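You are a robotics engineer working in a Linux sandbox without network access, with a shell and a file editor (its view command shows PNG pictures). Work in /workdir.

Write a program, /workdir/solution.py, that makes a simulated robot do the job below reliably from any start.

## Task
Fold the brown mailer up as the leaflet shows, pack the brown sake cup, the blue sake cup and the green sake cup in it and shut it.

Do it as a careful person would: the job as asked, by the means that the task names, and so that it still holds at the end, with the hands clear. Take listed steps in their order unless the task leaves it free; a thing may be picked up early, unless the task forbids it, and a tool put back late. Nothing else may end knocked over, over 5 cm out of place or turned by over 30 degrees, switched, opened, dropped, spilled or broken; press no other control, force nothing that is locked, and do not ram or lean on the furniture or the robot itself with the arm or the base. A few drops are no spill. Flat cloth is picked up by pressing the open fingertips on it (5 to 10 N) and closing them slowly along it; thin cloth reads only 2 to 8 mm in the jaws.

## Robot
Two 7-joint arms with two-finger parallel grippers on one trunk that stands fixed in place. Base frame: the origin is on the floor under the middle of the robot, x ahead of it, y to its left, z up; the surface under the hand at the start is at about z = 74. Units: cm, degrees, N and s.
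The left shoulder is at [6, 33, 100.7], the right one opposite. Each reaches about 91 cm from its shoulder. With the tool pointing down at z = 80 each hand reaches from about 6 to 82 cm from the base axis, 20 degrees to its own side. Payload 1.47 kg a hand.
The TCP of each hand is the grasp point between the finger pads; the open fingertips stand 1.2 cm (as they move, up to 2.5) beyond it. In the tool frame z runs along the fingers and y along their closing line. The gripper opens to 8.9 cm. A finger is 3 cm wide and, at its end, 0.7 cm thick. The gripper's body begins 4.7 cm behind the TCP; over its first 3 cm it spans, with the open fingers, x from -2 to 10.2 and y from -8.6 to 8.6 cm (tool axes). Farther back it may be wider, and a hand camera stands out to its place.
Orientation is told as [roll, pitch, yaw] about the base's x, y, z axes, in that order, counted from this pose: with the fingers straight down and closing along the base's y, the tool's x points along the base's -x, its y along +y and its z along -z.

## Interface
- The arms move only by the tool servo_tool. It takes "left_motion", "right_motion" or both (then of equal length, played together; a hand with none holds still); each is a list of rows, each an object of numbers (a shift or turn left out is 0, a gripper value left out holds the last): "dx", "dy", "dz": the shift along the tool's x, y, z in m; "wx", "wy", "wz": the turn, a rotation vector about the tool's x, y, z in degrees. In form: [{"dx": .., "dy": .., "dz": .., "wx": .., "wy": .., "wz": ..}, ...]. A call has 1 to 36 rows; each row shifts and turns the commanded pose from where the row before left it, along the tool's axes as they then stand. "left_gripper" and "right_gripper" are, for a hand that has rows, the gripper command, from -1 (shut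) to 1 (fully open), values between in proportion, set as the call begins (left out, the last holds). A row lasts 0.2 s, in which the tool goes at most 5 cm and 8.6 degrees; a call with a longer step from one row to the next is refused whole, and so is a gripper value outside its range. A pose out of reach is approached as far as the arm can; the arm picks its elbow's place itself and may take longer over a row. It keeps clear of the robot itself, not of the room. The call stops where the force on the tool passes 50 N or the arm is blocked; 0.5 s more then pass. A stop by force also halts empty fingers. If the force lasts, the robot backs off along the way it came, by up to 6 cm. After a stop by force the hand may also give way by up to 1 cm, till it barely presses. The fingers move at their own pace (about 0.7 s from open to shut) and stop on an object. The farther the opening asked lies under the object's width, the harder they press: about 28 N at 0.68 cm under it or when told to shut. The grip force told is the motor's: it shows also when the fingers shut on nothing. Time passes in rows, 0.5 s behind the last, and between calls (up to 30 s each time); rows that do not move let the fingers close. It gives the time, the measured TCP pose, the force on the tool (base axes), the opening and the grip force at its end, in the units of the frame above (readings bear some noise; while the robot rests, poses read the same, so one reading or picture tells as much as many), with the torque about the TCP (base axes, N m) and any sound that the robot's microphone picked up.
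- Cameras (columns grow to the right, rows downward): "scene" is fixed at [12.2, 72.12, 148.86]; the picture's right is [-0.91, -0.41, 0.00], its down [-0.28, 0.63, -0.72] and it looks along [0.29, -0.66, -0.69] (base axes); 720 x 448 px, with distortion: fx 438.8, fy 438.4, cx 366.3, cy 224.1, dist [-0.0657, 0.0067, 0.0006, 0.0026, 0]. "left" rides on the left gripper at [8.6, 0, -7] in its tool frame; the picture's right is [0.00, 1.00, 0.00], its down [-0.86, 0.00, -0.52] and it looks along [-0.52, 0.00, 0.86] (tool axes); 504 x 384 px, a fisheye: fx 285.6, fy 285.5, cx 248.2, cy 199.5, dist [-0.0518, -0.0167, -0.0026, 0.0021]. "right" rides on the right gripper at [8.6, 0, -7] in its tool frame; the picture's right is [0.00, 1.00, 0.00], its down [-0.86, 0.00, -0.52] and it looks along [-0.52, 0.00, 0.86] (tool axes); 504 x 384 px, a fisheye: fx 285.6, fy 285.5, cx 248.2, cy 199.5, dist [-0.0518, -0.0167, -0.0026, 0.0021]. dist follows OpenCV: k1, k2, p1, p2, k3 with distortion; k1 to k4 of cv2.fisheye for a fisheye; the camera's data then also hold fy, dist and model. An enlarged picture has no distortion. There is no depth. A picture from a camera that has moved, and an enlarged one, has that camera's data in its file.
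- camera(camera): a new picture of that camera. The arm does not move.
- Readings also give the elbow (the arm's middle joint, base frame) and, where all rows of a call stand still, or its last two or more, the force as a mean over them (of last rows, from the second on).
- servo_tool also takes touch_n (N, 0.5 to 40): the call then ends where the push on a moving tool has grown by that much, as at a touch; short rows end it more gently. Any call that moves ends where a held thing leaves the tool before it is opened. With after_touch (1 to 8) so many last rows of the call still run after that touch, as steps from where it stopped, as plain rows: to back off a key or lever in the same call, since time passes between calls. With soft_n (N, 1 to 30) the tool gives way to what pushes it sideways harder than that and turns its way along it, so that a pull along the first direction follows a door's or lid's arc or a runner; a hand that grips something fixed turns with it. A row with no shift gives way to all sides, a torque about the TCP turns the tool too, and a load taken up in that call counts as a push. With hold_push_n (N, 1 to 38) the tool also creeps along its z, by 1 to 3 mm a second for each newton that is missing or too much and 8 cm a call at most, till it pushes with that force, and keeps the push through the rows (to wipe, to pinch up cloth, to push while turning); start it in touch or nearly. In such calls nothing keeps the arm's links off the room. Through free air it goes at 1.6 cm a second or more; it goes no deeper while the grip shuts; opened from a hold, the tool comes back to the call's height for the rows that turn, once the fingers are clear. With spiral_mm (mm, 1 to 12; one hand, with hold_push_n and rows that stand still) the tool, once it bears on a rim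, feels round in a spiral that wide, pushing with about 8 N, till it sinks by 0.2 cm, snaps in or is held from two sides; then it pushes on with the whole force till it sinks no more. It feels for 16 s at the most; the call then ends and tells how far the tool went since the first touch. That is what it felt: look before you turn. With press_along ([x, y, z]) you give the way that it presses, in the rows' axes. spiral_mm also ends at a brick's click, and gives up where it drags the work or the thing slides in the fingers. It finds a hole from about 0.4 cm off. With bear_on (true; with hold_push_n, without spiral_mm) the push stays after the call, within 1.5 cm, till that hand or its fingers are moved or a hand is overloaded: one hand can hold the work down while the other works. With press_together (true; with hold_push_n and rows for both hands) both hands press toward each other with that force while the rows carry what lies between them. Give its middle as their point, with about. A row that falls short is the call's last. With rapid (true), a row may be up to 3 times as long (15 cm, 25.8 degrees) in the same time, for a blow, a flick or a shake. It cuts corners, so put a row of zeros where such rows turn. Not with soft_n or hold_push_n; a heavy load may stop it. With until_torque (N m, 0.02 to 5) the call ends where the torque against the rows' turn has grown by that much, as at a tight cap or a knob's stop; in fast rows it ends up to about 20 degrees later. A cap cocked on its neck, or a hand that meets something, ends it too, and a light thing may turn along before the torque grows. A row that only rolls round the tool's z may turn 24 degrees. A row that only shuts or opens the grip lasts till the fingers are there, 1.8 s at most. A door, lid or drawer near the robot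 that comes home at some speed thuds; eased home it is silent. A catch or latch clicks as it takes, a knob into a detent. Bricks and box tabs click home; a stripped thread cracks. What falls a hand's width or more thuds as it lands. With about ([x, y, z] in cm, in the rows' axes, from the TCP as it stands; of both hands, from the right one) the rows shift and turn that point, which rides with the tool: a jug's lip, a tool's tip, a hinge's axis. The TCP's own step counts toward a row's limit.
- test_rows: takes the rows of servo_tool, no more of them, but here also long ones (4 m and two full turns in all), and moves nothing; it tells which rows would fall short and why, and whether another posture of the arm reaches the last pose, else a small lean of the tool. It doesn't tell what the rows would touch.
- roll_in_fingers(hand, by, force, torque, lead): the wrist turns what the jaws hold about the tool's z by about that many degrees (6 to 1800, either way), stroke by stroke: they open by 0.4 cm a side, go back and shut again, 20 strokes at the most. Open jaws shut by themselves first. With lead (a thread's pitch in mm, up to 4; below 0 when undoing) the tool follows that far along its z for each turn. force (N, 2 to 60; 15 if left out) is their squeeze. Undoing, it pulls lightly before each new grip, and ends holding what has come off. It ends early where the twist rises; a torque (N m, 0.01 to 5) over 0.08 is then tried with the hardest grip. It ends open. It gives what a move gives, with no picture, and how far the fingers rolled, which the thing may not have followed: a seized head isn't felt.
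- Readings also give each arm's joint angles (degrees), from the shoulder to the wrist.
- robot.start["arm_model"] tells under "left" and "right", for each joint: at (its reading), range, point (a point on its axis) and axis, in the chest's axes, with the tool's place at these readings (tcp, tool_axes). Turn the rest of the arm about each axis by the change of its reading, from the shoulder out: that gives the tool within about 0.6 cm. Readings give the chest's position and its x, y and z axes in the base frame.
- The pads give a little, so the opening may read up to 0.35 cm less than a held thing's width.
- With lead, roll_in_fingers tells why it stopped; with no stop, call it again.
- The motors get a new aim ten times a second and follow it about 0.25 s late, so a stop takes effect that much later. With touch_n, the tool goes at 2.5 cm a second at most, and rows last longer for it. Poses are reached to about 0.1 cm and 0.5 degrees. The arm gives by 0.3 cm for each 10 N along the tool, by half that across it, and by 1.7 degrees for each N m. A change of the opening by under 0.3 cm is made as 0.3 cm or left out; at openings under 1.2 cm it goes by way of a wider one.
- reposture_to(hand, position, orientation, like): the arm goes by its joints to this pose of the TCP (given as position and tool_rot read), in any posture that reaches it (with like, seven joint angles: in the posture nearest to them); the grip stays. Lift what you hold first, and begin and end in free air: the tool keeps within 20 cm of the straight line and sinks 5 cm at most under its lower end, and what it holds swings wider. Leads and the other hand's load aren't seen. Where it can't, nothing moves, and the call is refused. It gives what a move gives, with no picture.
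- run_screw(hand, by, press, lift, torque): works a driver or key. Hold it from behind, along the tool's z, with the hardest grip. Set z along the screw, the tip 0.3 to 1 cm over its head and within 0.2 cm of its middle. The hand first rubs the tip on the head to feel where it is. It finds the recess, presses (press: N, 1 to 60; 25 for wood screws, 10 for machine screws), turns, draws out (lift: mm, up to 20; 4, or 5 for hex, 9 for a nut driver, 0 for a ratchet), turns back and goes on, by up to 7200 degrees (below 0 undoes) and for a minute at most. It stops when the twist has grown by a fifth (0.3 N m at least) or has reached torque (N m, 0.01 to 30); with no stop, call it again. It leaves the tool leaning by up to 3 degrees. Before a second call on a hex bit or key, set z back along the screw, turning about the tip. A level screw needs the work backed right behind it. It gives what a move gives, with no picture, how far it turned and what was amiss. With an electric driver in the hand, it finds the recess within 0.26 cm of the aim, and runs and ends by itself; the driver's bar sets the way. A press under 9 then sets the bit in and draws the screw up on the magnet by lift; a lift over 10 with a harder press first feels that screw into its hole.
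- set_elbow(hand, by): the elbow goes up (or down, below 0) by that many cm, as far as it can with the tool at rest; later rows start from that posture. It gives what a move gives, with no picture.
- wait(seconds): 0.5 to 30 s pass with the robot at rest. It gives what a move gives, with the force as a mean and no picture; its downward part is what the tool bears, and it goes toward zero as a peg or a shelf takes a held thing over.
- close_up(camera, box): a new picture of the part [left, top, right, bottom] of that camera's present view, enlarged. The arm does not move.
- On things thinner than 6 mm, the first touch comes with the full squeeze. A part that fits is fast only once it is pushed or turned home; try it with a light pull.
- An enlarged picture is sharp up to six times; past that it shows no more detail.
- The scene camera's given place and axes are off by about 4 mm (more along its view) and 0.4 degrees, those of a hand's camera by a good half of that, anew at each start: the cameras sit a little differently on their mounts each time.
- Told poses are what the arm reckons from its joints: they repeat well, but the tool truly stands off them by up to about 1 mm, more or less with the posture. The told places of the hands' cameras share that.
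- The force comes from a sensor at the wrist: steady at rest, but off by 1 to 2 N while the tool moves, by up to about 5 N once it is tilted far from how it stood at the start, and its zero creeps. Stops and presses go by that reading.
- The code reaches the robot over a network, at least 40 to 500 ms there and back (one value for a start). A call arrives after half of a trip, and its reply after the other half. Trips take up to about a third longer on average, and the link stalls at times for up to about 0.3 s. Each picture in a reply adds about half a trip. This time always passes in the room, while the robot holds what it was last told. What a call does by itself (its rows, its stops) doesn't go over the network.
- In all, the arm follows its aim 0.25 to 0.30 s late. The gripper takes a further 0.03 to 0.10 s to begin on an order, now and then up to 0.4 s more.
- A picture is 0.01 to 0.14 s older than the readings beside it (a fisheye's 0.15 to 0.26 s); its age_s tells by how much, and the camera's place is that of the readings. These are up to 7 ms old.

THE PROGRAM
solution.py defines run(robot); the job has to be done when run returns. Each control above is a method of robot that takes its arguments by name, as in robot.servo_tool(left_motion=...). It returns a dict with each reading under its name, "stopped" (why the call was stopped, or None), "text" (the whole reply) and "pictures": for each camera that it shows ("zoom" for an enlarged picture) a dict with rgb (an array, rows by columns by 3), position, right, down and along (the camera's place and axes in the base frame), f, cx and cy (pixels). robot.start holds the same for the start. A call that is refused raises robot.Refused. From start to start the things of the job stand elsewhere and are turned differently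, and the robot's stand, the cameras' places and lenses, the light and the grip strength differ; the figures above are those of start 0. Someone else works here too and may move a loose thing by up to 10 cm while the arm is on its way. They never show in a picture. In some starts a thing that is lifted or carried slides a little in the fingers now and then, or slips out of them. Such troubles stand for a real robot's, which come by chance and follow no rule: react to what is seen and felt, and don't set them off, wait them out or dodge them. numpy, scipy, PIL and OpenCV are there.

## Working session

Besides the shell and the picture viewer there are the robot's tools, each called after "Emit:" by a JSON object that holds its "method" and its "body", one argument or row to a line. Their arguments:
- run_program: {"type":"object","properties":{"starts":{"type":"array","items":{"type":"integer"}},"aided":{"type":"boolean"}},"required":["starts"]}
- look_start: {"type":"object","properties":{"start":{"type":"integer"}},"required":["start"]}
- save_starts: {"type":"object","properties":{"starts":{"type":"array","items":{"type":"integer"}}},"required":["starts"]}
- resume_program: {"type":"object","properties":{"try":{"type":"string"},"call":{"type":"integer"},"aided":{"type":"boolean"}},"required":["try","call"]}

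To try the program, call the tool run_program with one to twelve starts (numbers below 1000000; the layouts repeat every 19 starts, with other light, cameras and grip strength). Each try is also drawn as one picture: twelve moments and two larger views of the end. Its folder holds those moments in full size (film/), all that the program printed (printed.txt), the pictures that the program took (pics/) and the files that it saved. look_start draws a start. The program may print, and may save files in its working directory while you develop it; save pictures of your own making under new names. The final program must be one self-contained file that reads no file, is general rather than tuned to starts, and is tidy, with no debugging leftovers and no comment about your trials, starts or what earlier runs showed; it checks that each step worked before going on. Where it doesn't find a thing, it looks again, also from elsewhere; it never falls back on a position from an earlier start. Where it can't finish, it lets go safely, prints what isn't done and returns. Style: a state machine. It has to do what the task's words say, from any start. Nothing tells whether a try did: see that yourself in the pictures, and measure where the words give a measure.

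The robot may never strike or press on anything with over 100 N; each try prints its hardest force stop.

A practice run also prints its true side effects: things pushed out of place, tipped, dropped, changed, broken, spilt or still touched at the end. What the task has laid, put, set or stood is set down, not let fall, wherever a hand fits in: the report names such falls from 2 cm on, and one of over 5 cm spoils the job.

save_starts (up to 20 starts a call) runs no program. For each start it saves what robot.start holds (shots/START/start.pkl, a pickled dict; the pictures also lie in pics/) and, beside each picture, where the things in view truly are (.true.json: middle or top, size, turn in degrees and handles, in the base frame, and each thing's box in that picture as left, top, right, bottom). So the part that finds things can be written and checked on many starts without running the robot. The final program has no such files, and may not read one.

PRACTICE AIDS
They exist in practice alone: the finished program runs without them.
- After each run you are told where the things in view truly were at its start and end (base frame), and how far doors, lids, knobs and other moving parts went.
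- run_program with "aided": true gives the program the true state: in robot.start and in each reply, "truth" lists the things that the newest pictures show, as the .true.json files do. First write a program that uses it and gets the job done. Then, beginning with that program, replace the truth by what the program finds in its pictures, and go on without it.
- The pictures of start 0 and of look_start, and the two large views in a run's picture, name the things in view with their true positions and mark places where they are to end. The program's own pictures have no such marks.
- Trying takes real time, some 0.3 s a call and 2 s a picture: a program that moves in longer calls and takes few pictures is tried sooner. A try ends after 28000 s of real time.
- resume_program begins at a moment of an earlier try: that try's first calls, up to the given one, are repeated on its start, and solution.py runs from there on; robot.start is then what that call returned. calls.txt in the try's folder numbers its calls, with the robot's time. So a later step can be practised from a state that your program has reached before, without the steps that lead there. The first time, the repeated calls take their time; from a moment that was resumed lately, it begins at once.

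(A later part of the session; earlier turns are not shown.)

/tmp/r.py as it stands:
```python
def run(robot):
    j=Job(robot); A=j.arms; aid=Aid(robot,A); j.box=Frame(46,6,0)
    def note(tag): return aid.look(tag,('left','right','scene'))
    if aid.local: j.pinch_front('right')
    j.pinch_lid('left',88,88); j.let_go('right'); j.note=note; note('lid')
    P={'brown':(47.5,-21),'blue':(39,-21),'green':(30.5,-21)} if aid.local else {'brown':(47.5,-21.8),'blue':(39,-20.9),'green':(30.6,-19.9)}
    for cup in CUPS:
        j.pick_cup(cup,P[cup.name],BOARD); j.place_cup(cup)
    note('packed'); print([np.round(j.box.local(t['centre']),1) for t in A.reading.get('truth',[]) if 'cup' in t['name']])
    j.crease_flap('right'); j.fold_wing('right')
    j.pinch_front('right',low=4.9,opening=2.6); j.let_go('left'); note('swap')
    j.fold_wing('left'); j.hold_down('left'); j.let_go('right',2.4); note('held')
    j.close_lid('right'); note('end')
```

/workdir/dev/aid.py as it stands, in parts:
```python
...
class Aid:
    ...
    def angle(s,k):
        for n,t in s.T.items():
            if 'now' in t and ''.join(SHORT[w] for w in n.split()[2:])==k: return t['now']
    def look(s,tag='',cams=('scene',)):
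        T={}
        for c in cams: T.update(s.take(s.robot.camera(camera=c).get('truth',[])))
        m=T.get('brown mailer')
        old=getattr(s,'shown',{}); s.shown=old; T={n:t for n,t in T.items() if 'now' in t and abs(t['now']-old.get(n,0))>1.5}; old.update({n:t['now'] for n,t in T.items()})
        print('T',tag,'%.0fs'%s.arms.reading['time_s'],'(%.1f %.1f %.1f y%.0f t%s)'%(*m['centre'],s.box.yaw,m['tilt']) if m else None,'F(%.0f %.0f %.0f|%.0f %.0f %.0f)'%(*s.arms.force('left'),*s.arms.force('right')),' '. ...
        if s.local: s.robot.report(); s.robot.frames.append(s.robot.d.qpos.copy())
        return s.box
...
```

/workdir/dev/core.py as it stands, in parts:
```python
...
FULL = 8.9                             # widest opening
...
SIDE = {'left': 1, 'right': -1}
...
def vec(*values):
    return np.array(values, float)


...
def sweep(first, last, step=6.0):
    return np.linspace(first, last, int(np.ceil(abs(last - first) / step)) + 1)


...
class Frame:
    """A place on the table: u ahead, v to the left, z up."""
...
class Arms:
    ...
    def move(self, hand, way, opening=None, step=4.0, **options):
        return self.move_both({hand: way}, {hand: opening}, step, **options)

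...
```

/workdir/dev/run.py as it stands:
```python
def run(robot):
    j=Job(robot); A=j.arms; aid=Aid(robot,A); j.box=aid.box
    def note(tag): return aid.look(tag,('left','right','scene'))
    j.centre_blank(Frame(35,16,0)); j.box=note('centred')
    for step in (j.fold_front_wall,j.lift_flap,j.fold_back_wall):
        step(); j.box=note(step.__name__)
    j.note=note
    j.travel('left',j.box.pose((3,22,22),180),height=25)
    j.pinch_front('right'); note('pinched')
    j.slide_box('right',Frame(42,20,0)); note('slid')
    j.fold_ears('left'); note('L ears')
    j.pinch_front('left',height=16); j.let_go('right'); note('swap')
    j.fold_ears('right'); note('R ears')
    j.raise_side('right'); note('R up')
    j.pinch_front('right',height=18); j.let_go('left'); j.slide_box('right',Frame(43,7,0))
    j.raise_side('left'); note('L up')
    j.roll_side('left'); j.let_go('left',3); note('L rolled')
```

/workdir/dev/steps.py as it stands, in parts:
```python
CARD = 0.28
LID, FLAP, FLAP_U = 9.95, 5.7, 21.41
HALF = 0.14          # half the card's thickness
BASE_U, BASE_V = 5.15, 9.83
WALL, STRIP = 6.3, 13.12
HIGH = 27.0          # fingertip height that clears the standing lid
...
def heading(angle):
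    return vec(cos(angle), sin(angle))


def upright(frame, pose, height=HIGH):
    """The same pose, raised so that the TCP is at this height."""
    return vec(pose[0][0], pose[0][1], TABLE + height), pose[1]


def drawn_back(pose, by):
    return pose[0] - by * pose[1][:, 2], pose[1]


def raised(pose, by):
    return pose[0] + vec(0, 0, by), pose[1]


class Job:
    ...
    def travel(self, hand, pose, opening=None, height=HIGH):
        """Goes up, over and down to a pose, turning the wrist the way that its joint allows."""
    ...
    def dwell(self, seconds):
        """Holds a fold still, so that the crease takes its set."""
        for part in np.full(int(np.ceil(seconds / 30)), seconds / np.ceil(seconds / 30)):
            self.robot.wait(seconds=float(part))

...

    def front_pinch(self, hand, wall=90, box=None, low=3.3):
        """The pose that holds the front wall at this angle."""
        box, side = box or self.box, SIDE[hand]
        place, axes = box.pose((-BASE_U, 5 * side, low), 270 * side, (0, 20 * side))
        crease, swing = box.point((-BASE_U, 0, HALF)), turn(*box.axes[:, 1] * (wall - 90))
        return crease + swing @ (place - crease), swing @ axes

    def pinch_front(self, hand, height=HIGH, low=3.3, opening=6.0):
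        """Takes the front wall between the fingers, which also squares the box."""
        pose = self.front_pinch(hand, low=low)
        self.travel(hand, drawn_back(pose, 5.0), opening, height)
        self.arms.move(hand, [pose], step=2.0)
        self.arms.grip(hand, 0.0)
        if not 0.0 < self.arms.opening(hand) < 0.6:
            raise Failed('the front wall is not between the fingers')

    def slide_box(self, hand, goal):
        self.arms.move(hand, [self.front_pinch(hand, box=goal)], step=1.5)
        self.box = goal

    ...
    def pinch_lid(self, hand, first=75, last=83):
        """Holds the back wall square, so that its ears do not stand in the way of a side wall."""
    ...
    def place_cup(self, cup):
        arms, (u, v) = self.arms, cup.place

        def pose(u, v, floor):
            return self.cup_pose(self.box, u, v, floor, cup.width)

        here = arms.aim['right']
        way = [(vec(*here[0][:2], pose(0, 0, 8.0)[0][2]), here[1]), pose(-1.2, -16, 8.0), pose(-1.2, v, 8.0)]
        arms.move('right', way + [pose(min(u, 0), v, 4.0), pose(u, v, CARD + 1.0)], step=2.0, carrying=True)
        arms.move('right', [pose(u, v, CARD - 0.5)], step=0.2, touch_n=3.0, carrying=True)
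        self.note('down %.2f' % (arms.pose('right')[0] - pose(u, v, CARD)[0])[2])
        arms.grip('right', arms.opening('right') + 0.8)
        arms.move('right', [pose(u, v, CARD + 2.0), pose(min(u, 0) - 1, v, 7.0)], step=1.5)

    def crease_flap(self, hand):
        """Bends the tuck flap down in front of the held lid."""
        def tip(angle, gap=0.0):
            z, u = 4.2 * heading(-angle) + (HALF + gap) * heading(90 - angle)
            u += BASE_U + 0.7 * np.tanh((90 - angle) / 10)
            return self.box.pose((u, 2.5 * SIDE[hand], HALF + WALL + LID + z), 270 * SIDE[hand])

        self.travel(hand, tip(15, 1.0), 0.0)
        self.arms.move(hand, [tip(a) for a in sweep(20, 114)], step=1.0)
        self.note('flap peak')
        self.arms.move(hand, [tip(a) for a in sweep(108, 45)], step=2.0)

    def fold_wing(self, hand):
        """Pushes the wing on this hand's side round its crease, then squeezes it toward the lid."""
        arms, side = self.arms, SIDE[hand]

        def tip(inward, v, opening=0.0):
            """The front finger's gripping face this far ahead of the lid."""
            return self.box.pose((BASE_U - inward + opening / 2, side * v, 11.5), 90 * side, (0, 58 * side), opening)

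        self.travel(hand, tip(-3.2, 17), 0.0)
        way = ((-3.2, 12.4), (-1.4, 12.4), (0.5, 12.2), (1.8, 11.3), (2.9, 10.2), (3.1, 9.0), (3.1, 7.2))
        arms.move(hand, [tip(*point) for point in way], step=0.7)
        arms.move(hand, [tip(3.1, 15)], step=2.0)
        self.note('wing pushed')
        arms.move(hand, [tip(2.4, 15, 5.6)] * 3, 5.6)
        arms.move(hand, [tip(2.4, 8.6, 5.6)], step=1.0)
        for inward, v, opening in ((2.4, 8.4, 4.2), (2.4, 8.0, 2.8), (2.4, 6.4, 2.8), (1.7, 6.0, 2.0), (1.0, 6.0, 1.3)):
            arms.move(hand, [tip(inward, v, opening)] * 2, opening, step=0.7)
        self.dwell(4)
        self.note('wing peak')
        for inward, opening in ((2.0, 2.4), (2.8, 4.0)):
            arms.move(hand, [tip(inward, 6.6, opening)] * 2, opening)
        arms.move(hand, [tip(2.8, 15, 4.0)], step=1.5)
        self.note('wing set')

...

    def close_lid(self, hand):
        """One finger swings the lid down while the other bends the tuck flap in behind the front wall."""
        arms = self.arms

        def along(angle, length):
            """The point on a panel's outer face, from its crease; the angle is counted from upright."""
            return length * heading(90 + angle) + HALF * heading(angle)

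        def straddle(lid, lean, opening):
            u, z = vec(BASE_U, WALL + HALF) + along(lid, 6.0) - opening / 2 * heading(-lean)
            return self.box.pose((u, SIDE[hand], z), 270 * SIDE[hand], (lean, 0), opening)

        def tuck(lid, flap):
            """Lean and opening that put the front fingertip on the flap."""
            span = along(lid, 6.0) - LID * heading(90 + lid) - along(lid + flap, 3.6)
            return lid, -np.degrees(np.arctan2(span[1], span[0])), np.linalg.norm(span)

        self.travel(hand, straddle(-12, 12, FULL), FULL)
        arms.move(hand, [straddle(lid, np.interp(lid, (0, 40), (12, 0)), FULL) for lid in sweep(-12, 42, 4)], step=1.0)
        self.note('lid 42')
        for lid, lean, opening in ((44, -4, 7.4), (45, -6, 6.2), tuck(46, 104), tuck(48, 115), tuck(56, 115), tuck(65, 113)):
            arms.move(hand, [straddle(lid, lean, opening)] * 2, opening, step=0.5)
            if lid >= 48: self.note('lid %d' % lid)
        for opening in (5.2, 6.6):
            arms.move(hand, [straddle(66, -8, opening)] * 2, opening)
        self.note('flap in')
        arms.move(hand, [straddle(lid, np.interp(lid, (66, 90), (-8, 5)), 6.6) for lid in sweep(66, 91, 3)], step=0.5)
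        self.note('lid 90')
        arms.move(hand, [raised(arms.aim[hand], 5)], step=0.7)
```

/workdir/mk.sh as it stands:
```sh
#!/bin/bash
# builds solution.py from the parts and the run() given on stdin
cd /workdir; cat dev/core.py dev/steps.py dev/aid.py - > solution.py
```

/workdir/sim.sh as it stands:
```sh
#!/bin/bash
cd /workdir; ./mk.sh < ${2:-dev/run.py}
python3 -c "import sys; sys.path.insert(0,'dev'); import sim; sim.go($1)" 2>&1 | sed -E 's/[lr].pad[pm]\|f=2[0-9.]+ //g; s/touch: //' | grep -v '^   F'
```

View /workdir/tmp/s.png

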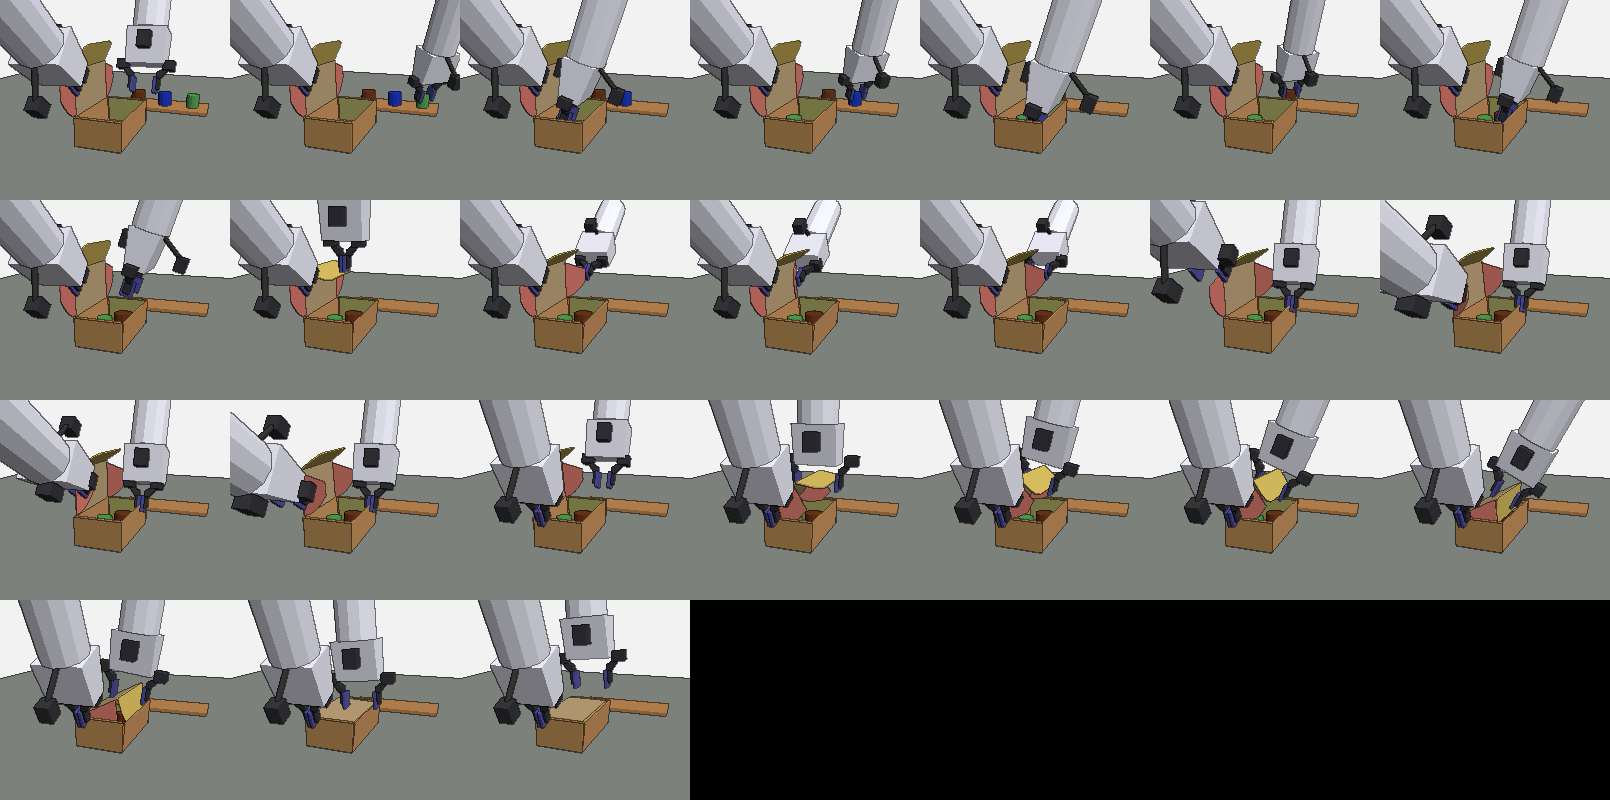

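```bash
cd /workdir && python3 - <<'E'
s=open('dev/steps.py').read()
a=s.index("    def crease_flap(self, hand):"); b=s.index("    def fold_wing(self, hand):")
s=s[:a]+s[b:]
a=s.index("    def close_lid(self, hand):")
s=s[:a]+'''    def close_lid(self, hand):
        """One finger swings the lid down while the other bends the tuck flap in behind the front wall."""
        arms = self.arms

        def along(angle, length):
            """The point on a panel's outer face, from its crease; the angle is counted from upright."""
            return length * heading(90 + angle) + HALF * heading(angle)

        def straddle(lid, lean, opening, reach=7.0):
            u, z = vec(BASE_U, WALL + HALF) + along(lid, reach) - opening / 2 * heading(-lean)
            return self.box.pose((u, SIDE[hand], z), 90 * SIDE[hand], (lean, 0), opening)

        def tuck(lid, flap):
            """Lean and opening that put the front fingertip on the flap."""
            span = along(lid, 7.0) - LID * heading(90 + lid) - along(lid + flap, 3.8)
            return lid, -np.degrees(np.arctan2(span[1], span[0])), np.linalg.norm(span)

        self.travel(hand, straddle(-15, 10, FULL, 9), FULL)
        swing = [straddle(lid, np.interp(lid, (-15, 15, 48), (10, 24, 34)), FULL, np.interp(lid, (0, 15), (9, 7.5)))
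                 for lid in sweep(-15, 48, 4)]
        arms.move(hand, swing, step=1.0)
        self.note('lid 48')
        for lid, flap in ((48, 25), (48, 45), (48, 62), (48, 76), (48, 89), (48, 101), (49, 112), (56, 112), (63, 112)):
            lid, lean, opening = tuck(lid, flap)
            arms.move(hand, [straddle(lid, lean, opening)] * 2, opening, step=0.5)
            if flap in (62, 89, 112): self.note('lid %d %d' % (lid, flap))
        for opening in (4.5, 6.0):
            arms.move(hand, [straddle(65, -10, opening)] * 2, opening)
        self.note('flap in')
        arms.move(hand, [straddle(lid, np.interp(lid, (66, 90), (-8, 5)), 6.0) for lid in sweep(66, 91, 3)], step=0.5)
        self.note('lid 90')
        arms.move(hand, [raised(arms.aim[hand], 5)], step=0.7)
'''
s=s.replace('''    def front_pinch(self, hand, wall=90, box=None, low=3.3):
        """The pose that holds the front wall at this angle."""
        box, side = box or self.box, SIDE[hand]
        place, axes = box.pose((-BASE_U, 5 * side, low), 270 * side, (0, 20 * side))''','''    def front_pinch(self, hand, wall=90, box=None, packed=False):
        """The pose that holds the front wall at this angle; in a packed box, above the cups and inside the wing."""
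        box, side = box or self.box, SIDE[hand]
        v, z, lean = (2.8, 4.6, 10) if packed else (5, 3.3, 20)
        place, axes = box.pose((-BASE_U, v * side, z), 270 * side, (0, lean * side))''')
s=s.replace('''height=HIGH, low=3.3, opening=6.0):''','''height=HIGH, packed=False):''').replace("self.front_pinch(hand, low=low)","self.front_pinch(hand, packed=packed)").replace("drawn_back(pose, 5.0), opening, height)","drawn_back(pose, 5.0), 3.0 if packed else 6.0, height)")
open('dev/steps.py','w').write(s)
r=open('/tmp/r.py').read()
r=r.replace("low=4.9,opening=2.6","packed=True").replace("j.crease_flap('right'); ","").replace("    j.pinch_lid('left',88,88)","    j.slide_box('right',Frame(40,5,0))\n    j.pinch_lid('left',88,88)")
open('/tmp/r.py','w').write(r)
E
./sim.sh "$(cat /tmp/box.txt),views=None" /tmp/r.py 2>&1 | grep -v 'gripped\|^T down\|touch$' | cut -c1-220
```

```text
   click L [90. 90. 90.]
   click R [90. 90. 90.]
T lid 18s (39.9 5.0 74.1 y0 t0) F(0 0 -0|-0 0 -0) b=87 f=90 Lbe=89 Lfe=89 Lin=90 Lout=90 Ltop=90 Rbe=89 Rfe=89 Rin=90 Rout=90 Rtop=90 tuck=29
   l.padp|Llidw=13.4 l.padp|lid=19.3 l.padm|lid=21.1 l.padm|Llidw=19.6 | gap 10.0 Fmax 1 
   l.padp|lid=19.3 l.padm|lid=21.1 l.padp|Llidw=13.6 l.padm|Llidw=19.7 r.padp|green=28.0 r.padm|green=28.0 | gap 10.0 Fmax 0 NEAR r 21 
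   l.padp|lid=19.3 l.padm|lid=21.2 l.padp|Llidw=13.6 l.padm|Llidw=19.6 r.padp|green=28.0 r.padm|green=28.0 | gap 3.8 Fmax 3 NEAR r 21 
   l.padp|lid=19.1 l.padm|lid=21.4 l.padp|Llidw=13.7 l.padm|Llidw=19.8 r.padp|green=27.7 r.padm|green=27.7 r.padp|blue=28.1 r.padm|blue=28.0 | gap 3.5 Fmax 4 
   l.padp|lid=19.2 l.padm|lid=21.3 l.padp|Llidw=13.6 l.padm|Llidw=19.7 r.padp|blue=28.1 r.padm|blue=28.1 | gap 3.1 Fmax 5 
   l.padp|lid=34.1 l.padm|lid=21.4 l.padp|Llidw=13.7 l.padm|Llidw=19.7 r.padp|blue=27.4 r.padm|blue=27.4 r.knucklep|tuck=8.7 r.padp|Rlidw=2.0 r.ribp|Rlidw=2.1 r.padp|brown=28.1 r.padm|brown=28.1 | gap 2.9 Fmax 7 
   l.padp|lid=19.0 l.padm|lid=21.4 l.padp|Llidw=13.5 l.padm|Llidw=19.9 r.padp|brown=28.1 r.padm|brown=28.1 | gap 7.6 Fmax 3 
T packed 63s (39.9 5.0 74.1 y0 t0) F(0 0 -0|-0 -0 -0) 
   l.padp|lid=18.9 l.padm|lid=21.4 l.padp|Llidw=13.5 l.padm|Llidw=19.6 r.padp|brown=27.7 r.padm|brown=27.7 | gap 7.9 Fmax 4 
[array([-1.1, -4.2,  2.2]), array([-1.7,  3.9,  2.2]), array([ 2.3, -0.1,  2.2])]
T wing pushed 74s (39.8 5.1 74.1 y0 t0) F(0 0 -0|0 0 0) f=86 lid=2 Rlidw=68
   l.padp|lid=19.1 l.padm|lid=26.1 l.padp|Llidw=15.0 l.padm|Llidw=19.8 r.ribm|Rlidw=2.5 r.padm|Rlidw=3.6 r.padp|Rlidw=3.6 | gap 10.0 Fmax 4 
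T wing peak 81s (39.6 5.2 74.1 y-1 t0) F(-1 2 1|1 -2 -1) Rlidw=162 tuck=21
   l.padp|lid=19.8 l.padm|lid=27.7 l.padp|Llidw=14.6 l.padm|Llidw=19.6 r.padm|Rlidw=3.2 r.padp|lid=7.2 | gap 10.0 Fmax 4 
T wing set 84s (39.8 5.1 74.1 y0 t0) F(0 0 -0|0 0 0) Rlidw=89
   l.padp|lid=19.1 l.padm|lid=21.8 l.padp|Llidw=14.4 l.padm|Llidw=19.2 r.padm|Rlidw=1.5 r.padp|lid=2.3 | gap 10.0 Fmax 1 
T swap 92s (39.9 5.1 74.1 y0 t0) F(-0 -0 -0|-1 0 -0) f=90
   l.padp|lid=19.1 l.padm|lid=21.3 l.padp|Llidw=13.7 l.padm|Llidw=19.5 | gap 8.6 Fmax 1 
T wing pushed 103s (40.0 5.0 74.1 y-0 t0) F(0 -0 0|-0 -1 -0) b=85 Llidw=64 lid=-1
   l.ribp|Llidw=3.1 l.padp|Llidw=5.2 r.body|tuck=0.6 l.padm|Llidw=11.0 | gap 8.3 Fmax 12 
T wing peak 110s (40.0 4.9 74.2 y-0 t0) F(-0 1 -1|0 -2 1) b=89 Llidw=162
   l.padp|Llidw=3.1 l.padm|lid=4.9 | gap 8.0 Fmax 3 
T wing set 113s (40.0 5.0 74.2 y0 t0) F(-0 -0 0|-0 -0 -0) b=85 Llidw=90 lid=1
   l.padm|lid=2.2 l.padp|Llidw=2.0 | gap 7.7 Fmax 1 
T held 122s (40.0 5.0 74.1 y0 t0) F(0 3 18|-0 0 -0) Lbe=91
   l.padp|Ltop=8.7 l.padm|Ltop=9.0 | gap 10.0 Fmax 17 
T lid 48 130s (39.9 4.8 74.1 y-0 t0) F(-0 4 15|2 -0 2) b=91 lid=47 tuck=29
   l.padp|Ltop=8.5 l.padm|Ltop=8.8 r.body|tuck=2.3 r.padp|lid=3.4 | gap 1.2 Fmax 4 
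T lid 48 62 133s (39.9 4.8 74.1 y-0 t0) F(-0 4 14|-2 -0 3) lid=55 tuck=41
   l.padp|Ltop=6.9 l.padm|Ltop=8.5 r.padp|lid=4.1 r.padm|tuck=3.8 | gap 1.1 Fmax 4 
T lid 48 89 135s (40.0 4.8 74.1 y-0 t0) F(0 4 14|-2 -0 3) lid=66 tuck=36
   r.padm|tuck=5.2 l.padp|Ltop=6.4 l.padm|Ltop=8.4 | gap 2.9 Fmax 4 
T lid 49 112 136s (40.0 4.7 74.1 y-0 t0) F(0 4 14|-0 -0 2) lid=75 tuck=29
   l.padp|Ltop=6.5 l.padm|Ltop=8.4 r.padm|tuck=5.2 r.padm|lid=4.7 | gap 4.3 Fmax 5 
T lid 56 112 137s (40.0 4.7 74.1 y-0 t0) F(0 4 13|1 -0 2) f=88 lid=82
   r.padm|lid=2.2 l.padp|Ltop=6.2 l.padm|Ltop=7.7 | gap 5.0 Fmax 2 
T lid 63 112 138s (40.0 4.7 74.1 y-0 t0) F(0 4 13|-0 -0 7) lid=87 Rlidw=88 tuck=23
   r.padm|lid=7.2 l.padp|Ltop=6.0 l.padm|Ltop=7.6 | gap 5.3 Fmax 7 
T flap in 140s (39.9 4.6 74.1 y-1 t0) F(0 3 12|0 -0 1) lid=76 tuck=25
   r.padm|lid=8.5 l.padp|Ltop=6.0 l.padm|Ltop=9.3 r.padm|tuck=4.8 | gap 4.0 Fmax 8 
T lid 90 143s (39.9 4.6 74.1 y-1 t0) F(0 3 12|0 -0 15) lid=88 tuck=20
   r.padm|tuck=1.1 l.padp|Ltop=3.5 l.padm|Ltop=8.9 r.padp|lid=14.7 | gap 2.9 Fmax 13 
T end 145s (39.8 4.6 74.1 y-1 t0) F(-0 2 9|0 -0 0) lid=60 tuck=24
   r.padp|lid=11.1 l.padp|Ltop=4.0 l.padm|Ltop=11.9 r.padm|tuck=0.7 l.padp|Lout=1.7 l.padm|Lout=7.8 | gap 2.9 Fmax 12 
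```

```bash
cd /workdir && python3 - <<'E'
s=open('dev/steps.py').read()
b=s.index("    def fold_wing(self, hand):")
s=s[:b]+'''    def crease_flap(self, hand):
        """Bends the tuck flap down in front of the held lid."""
        def tip(angle, gap=0.0):
            z, u = 4.2 * heading(-angle) + (HALF + gap) * heading(90 - angle)
            u += BASE_U + 0.7 * np.tanh((90 - angle) / 10)
            return self.box.pose((u, 0, HALF + WALL + LID + z), 270 * SIDE[hand], (np.interp(angle, (100, 150), (0, -18)), 0))

        self.travel(hand, tip(15, 1.0), 0.0)
        self.arms.move(hand, [tip(a) for a in sweep(20, 150)], step=1.0)
        self.dwell(2)
        self.note('flap peak')
        self.arms.move(hand, [tip(a) for a in sweep(144, 60)], step=2.0)

'''+s[b:]
a=s.index("        self.travel(hand, straddle(-15, 10, FULL, 9), FULL)"); b=s.index("        for opening in (4.5, 6.0):")
s=s[:a]+'''        self.travel(hand, straddle(-15, 10, FULL, 8), FULL)
        swing = [straddle(lid, np.interp(lid, (-15, 15, 46), (10, 15, 8)), FULL, np.interp(lid, (0, 15), (8, 7)))
                 for lid in sweep(-15, 46, 4)]
        arms.move(hand, swing, step=1.0)
        self.note('lid 46')
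        arms.move(hand, [straddle(48, 8, 7.0)] * 2, 7.0)
        for lid, flap in ((48, 62), (48, 76), (48, 89), (48, 101), (49, 112), (56, 112), (63, 112)):
            lid, lean, opening = tuck(lid, flap)
            arms.move(hand, [straddle(lid, lean, opening)] * 2, opening, step=0.5)
            if flap in (89, 112): self.note('lid %d %d' % (lid, flap))
'''+s[b:]
s=s.replace('''        pose = self.front_pinch(hand, packed=packed)
        self.travel(hand, drawn_back(pose, 5.0), 3.0 if packed else 6.0, height)
        self.arms.move(hand, [pose], step=2.0)
''','''        pose = self.front_pinch(hand, 85 if packed else 90, packed=packed)
        above = drawn_back(pose, 3.0 if packed else 5.0)
        self.travel(hand, (above[0] - self.box.axes[:, 0] * 3 * packed, above[1]), 3.0 if packed else 6.0, height)
        self.arms.move(hand, [above, pose], step=2.0)
''')
open('dev/steps.py','w').write(s)
r=open('/tmp/r.py').read()
r=r.replace("j.fold_wing('right')","j.crease_flap('right'); j.fold_wing('right')").replace("Frame(40,5,0)","Frame(42,7,0)")
open('/tmp/r.py','w').write(r)
E
./sim.sh "$(cat /tmp/box.txt),views=None" /tmp/r.py 2>&1 | grep -v 'gripped\|^T down\|touch$' | sed -E 's/l.pad[pm]\|(lid|Llidw)=[12][0-9]\.[0-9] //g' | cut -c1-220
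```

```text
   click L [90. 90. 90.]
   click R [90. 90. 90.]
T lid 18s (41.9 7.0 74.1 y0 t0) F(0 0 -0|-0 0 -0) b=87 f=90 Lbe=89 Lfe=89 Lin=90 Lout=90 Ltop=90 Rbe=89 Rfe=89 Rin=90 Rout=90 Rtop=90 tuck=29
   | gap 10.0 Fmax 1 
   r.padp|green=28.0 r.padm|green=28.0 | gap 10.0 Fmax 0 NEAR r 21 
   r.padp|green=28.0 r.padm|green=28.0 | gap 3.8 Fmax 3 NEAR r 21 
   r.padp|green=27.7 r.padm|green=27.7 r.padp|blue=28.0 r.padm|blue=28.0 | gap 3.5 Fmax 4 
   r.padp|blue=28.1 r.padm|blue=28.1 | gap 3.1 Fmax 3 
   r.padp|blue=27.6 r.padm|blue=27.6 r.knucklep|tuck=6.7 r.padp|Rlidw=1.0 r.padp|brown=28.4 r.padm|brown=28.2 | gap 3.2 Fmax 4 
   r.padp|brown=28.1 r.padm|brown=28.1 | gap 7.6 Fmax 5 
T packed 62s (41.8 7.0 74.1 y0 t0) F(0 0 -0|-0 0 -0) 
   r.padp|brown=27.5 r.padm|brown=27.5 r.linkm|Rin=3.0 | gap 7.9 Fmax 6 
[array([-1.1, -4.2,  2.2]), array([-1.3,  4.3,  2.2]), array([2.3, 0.1, 2.2])]
T flap peak 72s (41.9 7.0 74.1 y0 t0) F(2 -0 -0|-2 -0 2) b=85 tuck=142
   r.ribp|tuck=1.6 r.padp|tuck=5.5 r.padm|tuck=6.0 | gap 5.5 Fmax 6 
T wing pushed 87s (41.8 7.1 74.1 y0 t0) F(0 0 0|0 0 0) f=86 Rlidw=68 tuck=77
   r.padm|tuck=2.6 r.padp|tuck=0.6 r.ribm|Rlidw=2.5 r.padm|Rlidw=3.6 r.padp|Rlidw=3.7 | gap 5.6 Fmax 4 
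T wing peak 94s (41.6 7.2 74.1 y-1 t0) F(-1 2 1|1 -2 -1) Rlidw=162
   r.padm|Rlidw=3.2 r.padp|lid=7.3 | gap 10.0 Fmax 4 
T wing set 98s (41.8 7.1 74.1 y0 t0) F(0 0 -0|0 0 0) Rlidw=89
   r.padm|Rlidw=2.0 r.padp|lid=2.8 | gap 10.0 Fmax 1 
T swap 106s (41.9 7.1 74.1 y0 t0) F(-0 -0 -0|-0 -0 -0) b=87
   | gap 9.5 Fmax 1 
T wing pushed 117s (42.0 7.0 74.1 y-0 t0) F(0 -0 0|0 -1 -0) b=85 Llidw=64 lid=-0 tuck=75
   l.ribp|Llidw=2.9 r.body|tuck=1.5 l.padp|Llidw=4.5 l.padm|Llidw=6.4 | gap 9.1 Fmax 7 
T wing peak 124s (42.0 6.9 74.2 y-0 t0) F(-0 1 -1|-0 -2 1) b=89 Llidw=162
   l.padp|Llidw=3.6 l.padm|lid=4.5 | gap 8.5 Fmax 3 
T wing set 127s (42.0 7.0 74.1 y0 t0) F(-0 -0 0|-0 -0 -1) b=85 Llidw=90
   l.padm|lid=2.2 l.padp|Llidw=2.0 | gap 8.4 Fmax 1 
T held 136s (42.0 7.0 74.1 y0 t0) F(0 2 17|0 0 -0) Lbe=92 Lfe=91
   l.padp|Ltop=8.5 l.padm|Ltop=8.8 | gap 10.0 Fmax 17 
T lid 46 144s (41.9 6.9 74.1 y-0 t0) F(-0 3 15|2 -0 2) b=91 lid=44
   l.padp|Ltop=8.2 l.padm|Ltop=8.5 r.padp|lid=3.6 | gap 1.7 Fmax 4 
T lid 48 89 148s (41.9 6.8 74.1 y-0 t0) F(-0 3 14|-0 -0 2) lid=47 tuck=92
   r.padp|lid=4.7 l.padp|Ltop=6.8 l.padm|Ltop=8.3 r.padm|tuck=2.9 | gap 2.1 Fmax 3 
T lid 49 112 149s (41.9 6.8 74.1 y-0 t0) F(-0 3 14|-1 -0 3) Rlidw=88 tuck=114
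   r.padp|lid=3.1 l.padp|Ltop=6.1 l.padm|Ltop=8.2 r.padm|tuck=3.3 | gap 4.3 Fmax 3 
T lid 56 112 150s (41.9 6.8 74.1 y-0 t0) F(0 3 13|-0 -0 3) lid=55
   r.padp|lid=3.0 r.padm|tuck=2.7 l.padp|Ltop=5.8 l.padm|Ltop=8.0 | gap 5.0 Fmax 4 
T lid 63 112 151s (41.9 6.8 74.1 y-0 t0) F(0 4 13|-0 -0 3) lid=62
   r.padp|lid=3.7 r.padm|tuck=2.7 l.padp|Ltop=5.8 l.padm|Ltop=7.8 | gap 5.3 Fmax 4 
T flap in 153s (41.9 6.7 74.1 y-0 t0) F(-0 3 13|4 -0 3) tuck=101
   r.padp|lid=5.1 r.padm|tuck=1.6 l.padp|Ltop=5.8 l.padm|Ltop=7.7 | gap 4.0 Fmax 5 
T lid 90 156s (41.8 6.7 74.1 y-0 t0) F(-0 3 12|1 -0 3) lid=92 tuck=87
   r.padp|lid=4.6 l.padp|Ltop=5.0 l.padm|Ltop=7.9 | gap 2.8 Fmax 5 
T end 157s (41.8 6.7 74.1 y-0 t0) F(-0 3 12|0 -0 -0) lid=75 tuck=99
   r.padp|lid=1.8 l.padp|Ltop=4.4 l.padm|Ltop=7.9 | gap 2.9 Fmax 2 
```

```bash
cd /workdir && python3 - <<'E'
s=open('dev/steps.py').read()
s=s.replace('''        arms.move('right', [pose(u, v, CARD + 2.0), pose(min(u, 0) - 1, v, 7.0)], step=1.5)
''','''        arms.move('right', [pose(u, v, CARD + 2.0), pose(min(u, 0) - 1, v, 7.0)], step=1.5)
        self.note('placed')
        arms.move('right', [pose(-3, -17, 9.0)])
''')
open('dev/steps.py','w').write(s)
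r=open('/tmp/r.py').read()
r=r.replace("j.box=Frame(46,6,0)","j.box=Frame(46,6,0)")
open('/tmp/r.py','w').write(r)
E
./sim.sh "$(cat /tmp/box.txt),views=None" /tmp/r.py 2>&1 | sed -E 's/l.pad[pm]\|(lid|Llidw)=[12][0-9]\.[0-9] //g' | grep -v 'touch$' | sed -n '3,26p' | cut -c1-200
```

```text
T lid 18s (41.9 7.0 74.1 y0 t0) F(0 0 -0|-0 0 -0) b=87 f=90 Lbe=89 Lfe=89 Lin=90 Lout=90 Ltop=90 Rbe=89 Rfe=89 Rin=90 Rout=90 Rtop=90 tuck=29
   | gap 10.0 Fmax 1 
T gripped 3.59 24s (41.9 7.0 74.1 y0 t0) F(0 0 -0|0 -0 -0) 
   r.padp|green=28.0 r.padm|green=28.0 | gap 10.0 Fmax 0 NEAR r 21 
T down -0.00 32s (41.9 7.0 74.1 y0 t0) F(0 0 -0|-0 0 4) 
   r.padp|green=28.0 r.padm|green=28.0 | gap 3.8 Fmax 3 NEAR r 21 
T placed 34s (41.9 7.0 74.1 y0 t0) F(0 0 -0|0 0 0) 
   r.padp|green=27.7 r.padm|green=27.7 | gap 3.5 Fmax 4 
T gripped 3.99 40s (41.9 7.0 74.1 y0 t0) F(0 0 -0|0 0 -0) 
   r.padp|blue=28.0 r.padm|blue=28.0 | gap 6.7 Fmax 0 
T down -0.13 47s (41.9 7.0 74.1 y0 t0) F(0 0 -0|-1 0 6) f=88 tuck=27
   r.padp|blue=28.1 r.padm|blue=28.1 | gap 3.1 Fmax 5 
T placed 50s (41.9 7.0 74.1 y0 t0) F(0 0 -0|-0 -0 -0) 
   r.padp|blue=27.4 r.padm|blue=27.4 r.linkp|Lin=0.1 | gap 3.8 Fmax 6 
T gripped 4.39 55s (41.8 7.0 74.1 y0 t0) F(0 0 -0|0 0 -0) 
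   r.padp|brown=28.1 r.padm|brown=28.0 | gap 4.5 Fmax 0 
T down -0.21 62s (41.8 7.0 74.1 y0 t0) F(0 0 -0|-0 -0 3) lid=2
   r.padp|brown=28.1 r.padm|brown=28.1 | gap 7.6 Fmax 3 
T placed 64s (41.8 7.0 74.1 y0 t0) F(0 0 -0|-0 -0 -0) 
   r.padp|brown=27.6 r.padm|brown=27.6 r.linkm|Rin=2.3 | gap 7.9 Fmax 3 
T packed 65s (41.8 7.0 74.1 y0 t0) F(0 0 -0|0 0 0) 
   | gap 9.7 Fmax 0 
[array([-1.1, -4.2,  2.2]), array([-1.2,  4.4,  2.2]), array([2.3, 0.2, 2.2])]
T flap peak 76s (41.9 7.0 74.1 y0 t0) F(2 -0 -0|-3 -0 2) b=85 f=86 tuck=141
```

Emit:
{"method": "resume_program", "body": {
  "try": "032_start0",
  "call": 321,
  "aided": true
}}

```text
start 0: the program ran to its end; ended at 820 s after 179 calls; force stops 0; side effects: cup box left roll is still touched; picture: runs/033_start0/film.png
truly, at the start (base frame, cm): brown mailer middle [34.2, 15.7, 74.1], turned -75.0 degrees; sake cup middle [47.5, -21.8, 76.8], turned -96.0 degrees; brown mailer inside top [34.6, 15.8, 74.3], turned -75.0 degrees; sake cup middle [39.0, -20.9, 76.8], turned -96.0 degrees; sake cup middle [30.6, -19.9, 76.8], turned -96.0 degrees; brown mailer right back ear middle [45.1, 6.4, 74.1], turned to 0.0 degrees (shut 90.0, open 0.0); brown mailer back wall middle [42.2, 17.8, 74.1], turned to -0.0 degrees (shut 90.0, open 0.0); brown mailer right lid wing middle [52.9, 9.3, 74.1], turned to 0.0 degrees (shut 90.0, open 0.0); brown mailer lid middle [50.1, 19.9, 74.1], turned to -0.0 degrees (shut 90.0, open 0.0); brown mailer right outer wall middle [37.6, 3.1, 74.1], turned to -0.0 degrees (shut 90.0, open 0.0); order board middle [39.0, -20.9, 74.4], turned -96.0 degrees; brown mailer right wall top middle [38.5, -0.3, 74.1], turned to -0.0 degrees (shut 90.0, open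 0.0); brown mailer right inner wall middle [39.4, -3.5, 74.1], turned to -0.0 degrees (shut 90.0, open 0.0); brown mailer tuck flap middle [57.6, 22.0, 74.1], turned to -0.0 degrees (shut 90.0, open 0.0); brown mailer right front ear middle [29.4, 2.2, 74.1], turned to -0.0 degrees (shut 90.0, open 0.0); brown mailer front wall middle [26.2, 13.5, 74.1], turned to 0.0 degrees (shut 90.0, open 0.0)
truly, at the end (base frame, cm): sake cup middle [40.2, 11.3, 76.2], turned -52.0 degrees; brown mailer left wall top middle [41.5, 16.3, 80.4], turned to 92.1 degrees (shut 90.0, open 0.0); brown mailer left lid wing middle [41.1, 15.3, 79.2], turned to 94.4 degrees (shut 90.0, open 0.0); brown mailer left outer wall middle [41.5, 16.6, 77.3], turned to 89.6 degrees (shut 90.0, open 0.0); brown mailer left inner wall middle [41.5, 15.9, 77.4], turned to 87.2 degrees (shut 90.0, open 0.0); brown mailer lid middle [41.5, 6.8, 81.4], turned to 77.7 degrees (shut 90.0, open 0.0); brown mailer tuck flap middle [36.6, 6.8, 79.6], turned to 99.7 degrees (shut 90.0, open 0.0); brown mailer left front ear middle [38.5, 16.3, 77.2], turned to 89.4 degrees (shut 90.0, open 0.0); brown mailer front wall middle [36.2, 6.8, 77.3], turned to 89.2 degrees (shut 90.0, open 0.0); brown mailer back wall middle [46.5, 6.7, 77.3], turned to 91.2 degrees (shut 90.0, open 0.0); order board middle [39.0, -20.9, 74.4], turned -96.0 degrees; mailer leaflet middle [78.2, 15.7, 87.3], turned -82.0 degrees; yellow towel middle [59.8, 53.6, 75.7], its own corners [[54.7, 54.0, 74.1], [50.2, 58.2, 76.4], [63.2, 55.5, 74.1], [64.6, 43.8, 74.3]], 26% lying open
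truly, parts that move: brown mailer right back ear turns from 90 (shut) to 0 (open) degrees: 0 at the start, 0 to 89.4 on the way, 89.4 at the end; brown mailer back wall turns from 90 (shut) to 0 (open) degrees: -0 at the start, -0 to 91.2 on the way, 91.2 at the end; brown mailer right lid wing turns from 90 (shut) to 0 (open) degrees: 0 at the start, 0 to 165.5 on the way, 96.9 at the end; brown mailer lid turns from 90 (shut) to 0 (open) degrees: -0 at the start, -2.8 to 89.5 on the way, 77.7 at the end; brown mailer right outer wall turns from 90 (shut) to 0 (open) degrees: -0 at the start, -0 to 89.6 on the way, 89.6 at the end; brown mailer right wall top turns from 90 (shut) to 0 (open) degrees: -0 at the start, -0 to 93.9 on the way, 93.7 at the end; brown mailer right inner wall turns from 90 (shut) to 0 (open) degrees: -0 at the start, -0 to 85.6 on the way, 85.6 at the end; brown mailer tuck flap turns from 90 (shut) to 0 (open) degrees: -0 at the start, -0 to 139.3 on the way, 99.7 at the end
Rfe=89 Rin=86 Rout=90 Rtop=94 tuck=23
T gripped 3.56 614s (42.1 6.9 74.2 y0 t1) F(0 0 0|0 -0 0) b=89 Lfe=89 Lout=90 tuck=27
  r 623.9 [1.92 0.23 2.5 ] F [ 0.2 -0.7  0.7] e0.4/0 o 3.52 stopped in row 8 (right hand): the force on the tool changed by as much as was asked; the commanded pose now l
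T down -0.08 624s (42.1 6.9 74.2 y0 t0) F(1 -0 0|0 -1 1) 
T placed 628s (42.1 6.9 74.2 y0 t0) F(1 0 0|0 -0 -0) 
T gripped 3.96 636s (42.2 6.9 74.2 y0 t0) F(1 0 0|0 -0 0) 
  r 645.5 [-1.77  4.43  2.68] F [ 0.5 -0.2  0.3] e0.6/0 o 3.96 stopped in row 7 (right hand): the force on the tool changed by as much as was asked; the commanded pose now l
T down 0.11 646s (42.2 6.9 74.2 y0 t0) F(1 0 0|0 -0 0) 
T placed 650s (42.2 6.9 74.2 y0 t0) F(1 0 0|1 -0 -0) 
T gripped 4.32 658s (42.2 6.9 74.2 y0 t0) F(1 0 0|0 -0 0) 
  r 666.6 [-1.58 -4.03  2.51] F [ 0.3 -0.5  0.6] e0.4/0 o 4.32 stopped in row 8 (right hand): the force on the tool changed by as much as was asked; the commanded pose now l
T down -0.06 667s (42.2 6.9 74.2 y0 t0) F(1 0 1|0 -0 1) 
T placed 671s (42.2 6.9 74.2 y0 t0) F(1 0 1|1 -0 -0) 
T packed 673s (42.2 6.9 74.2 y0 t0) F(1 0 0|0 -1 0) 
[array([-1.1, -4.1,  2.2]), array([-1.1,  4.3,  2.2]), array([2.4, 0.1, 2.2])]
T flap peak 685s (42.4 6.9 74.2 y1 t0) F(4 1 0|-2 -1 1) tuck=139
T wing pushed 704s (42.2 6.9 74.2 y0 t0) F(1 0 0|1 -1 1) lid=-2 Rlidw=64 tuck=80
T wing peak 715s (42.0 7.0 74.2 y-1 t0) F(-0 2 0|2 -2 -0) Rlidw=165
T wing set 724s (42.2 6.9 74.2 y0 t0) F(1 0 0|1 -1 1) Rlidw=97
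T swap 737s (41.9 6.9 74.3 y0 t2) F(1 0 1|1 -1 0) 
T wing pushed 750s (41.9 6.9 74.3 y0 t2) F(1 0 1|1 -1 0) Llidw=68 Rbe=89
T wing peak 761s (41.9 6.8 74.2 y0 t1) F(0 1 1|2 -1 0) f=88 Llidw=162
T wing set 770s (41.9 6.9 74.3 y0 t2) F(1 -0 1|-0 -1 2) Llidw=94
T held 784s (41.8 6.8 74.1 y0 t0) F(1 0 18|0 -1 0) f=89
T lid 46 794s (41.8 6.8 74.1 y0 t0) F(1 0 18|3 0 2) b=91 lid=41
T lid 48 89 800s (41.8 6.8 74.1 y0 t0) F(1 0 18|0 0 2) lid=43 tuck=94
  r 803.8 [-1.73 -0.84 10.51] F [ 0.7 -0.4  1.6] e0.2/0 o 3.96 stopped in row 2 (right hand): the held thing left the tool; the commanded pose is now the measured one
T lid 49 112 805s (41.8 6.8 74.1 y0 t0) F(0 0 2|-1 -1 4) lid=46 tuck=116
T lid 56 112 807s (41.8 6.9 74.1 y0 t0) F(1 -0 2|-0 -1 3) lid=53
T lid 63 112 809s (41.8 6.9 74.1 y0 t0) F(1 0 2|0 -0 3) lid=60
T flap in 813s (41.5 6.8 74.1 y0 t0) F(1 -0 1|2 -0 3) tuck=106
T lid 90 816s (41.4 6.8 74.1 y0 t0) F(1 0 1|1 -1 3) lid=90 tuck=90
T end 819s None F(1 -0 1|1 -0 -0) lid=78 tuck=100
```

View /workdir/runs/033_start0/film.png

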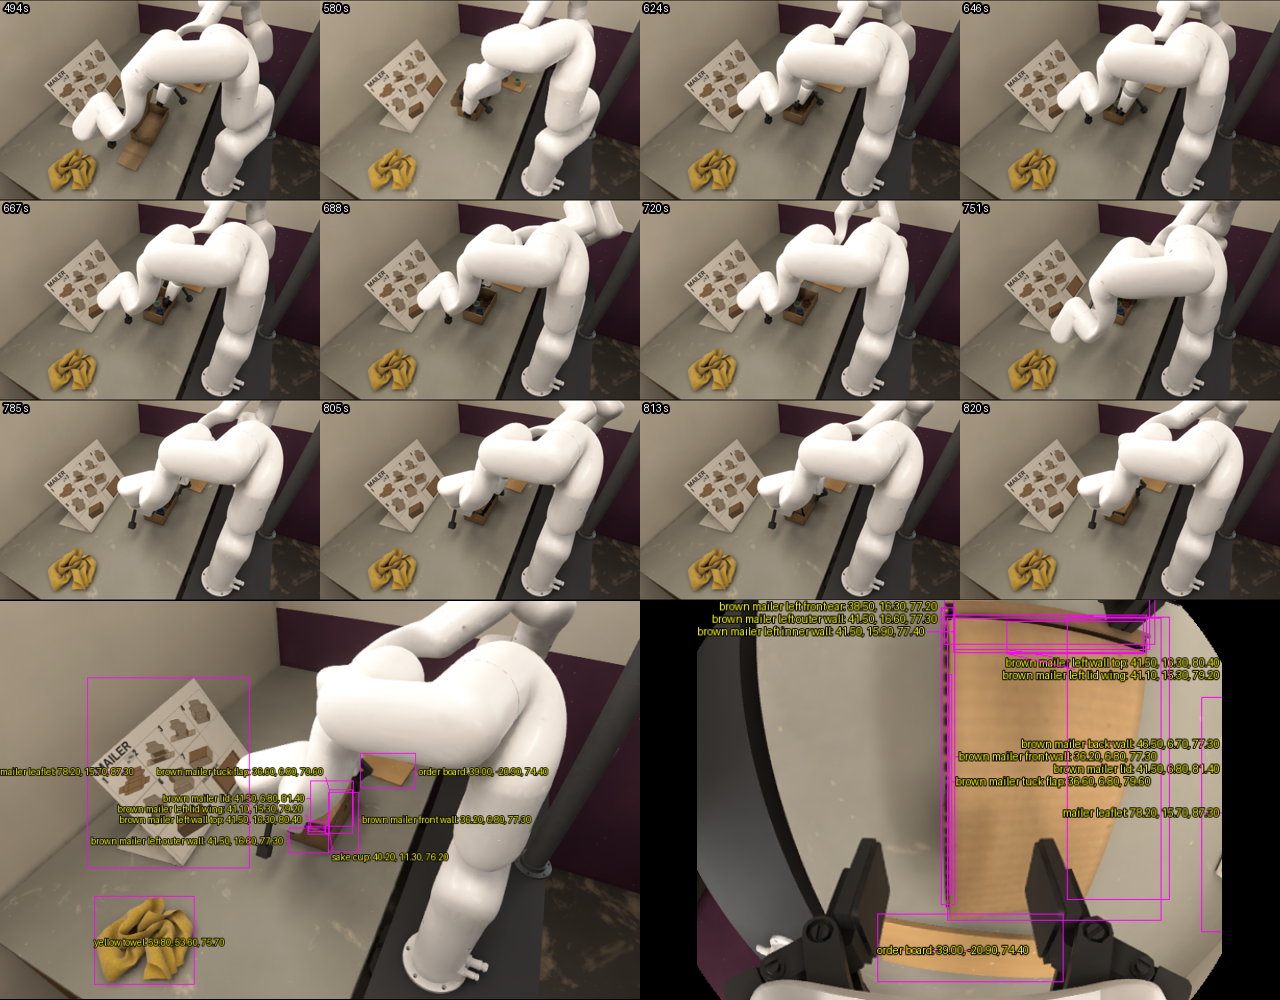

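```bash
cd /workdir && tail -32 runs/033_start0/calls.txt | cut -c1-150; ls runs/033_start0/pics | tail -8; ls runs/033_start0
```

```text
469 798.2 s servo_tool
470 799.8 s servo_tool
471 800.0 s camera
472 800.2 s camera
473 800.4 s camera
474 802.2 s servo_tool
475 803.8 s servo_tool
476 804.9 s servo_tool
477 805.0 s camera
478 805.3 s camera
479 805.5 s camera
480 807.0 s servo_tool
481 807.2 s camera
482 807.4 s camera
483 807.6 s camera
484 809.2 s servo_tool
485 809.4 s camera
486 809.6 s camera
487 809.8 s camera
488 811.6 s servo_tool
489 812.7 s servo_tool
490 812.8 s camera
491 813.0 s camera
492 813.3 s camera
493 816.0 s servo_tool
494 816.2 s camera
495 816.4 s camera
496 816.6 s camera
497 819.0 s servo_tool
498 819.1 s camera
499 819.4 s camera
500 819.6 s camera
542_scene.json
542_scene.png
544_left.json
544_left.png
545_right.json
545_right.png
546_scene.json
546_scene.png
calls.txt
film
film.png
pics
printed.txt
solution.py
```

```bash
cd /workdir
cat > /tmp/r2.py <<'E'
def run(robot):
    j=Job(robot); A=j.arms; aid=Aid(robot,A); j.box=Frame(41.4,6.8,0)
    def note(tag): return aid.look(tag,('right',))
    def tip(z,u=-3.6): return j.box.pose((u,-1,z),-90)
    A.move('right',[tip(11)]*3,0.0); aid.verbose=True
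    for z in (7.2,6.6,6.3,6.0,5.7):
        A.move('right',[tip(z)]*3,step=0.4); note('z%.1f'%z)
    A.move('right',[tip(10)],step=0.4); note('rel')
    A.move('right',[tip(7.5),tip(5.9)],step=0.5); j.dwell(60); note('dwell')
    A.move('right',[tip(10)],step=0.4); note('rel'); j.dwell(30); note('later')
E
./mk.sh < /tmp/r2.py
```

```text
(no output)
```

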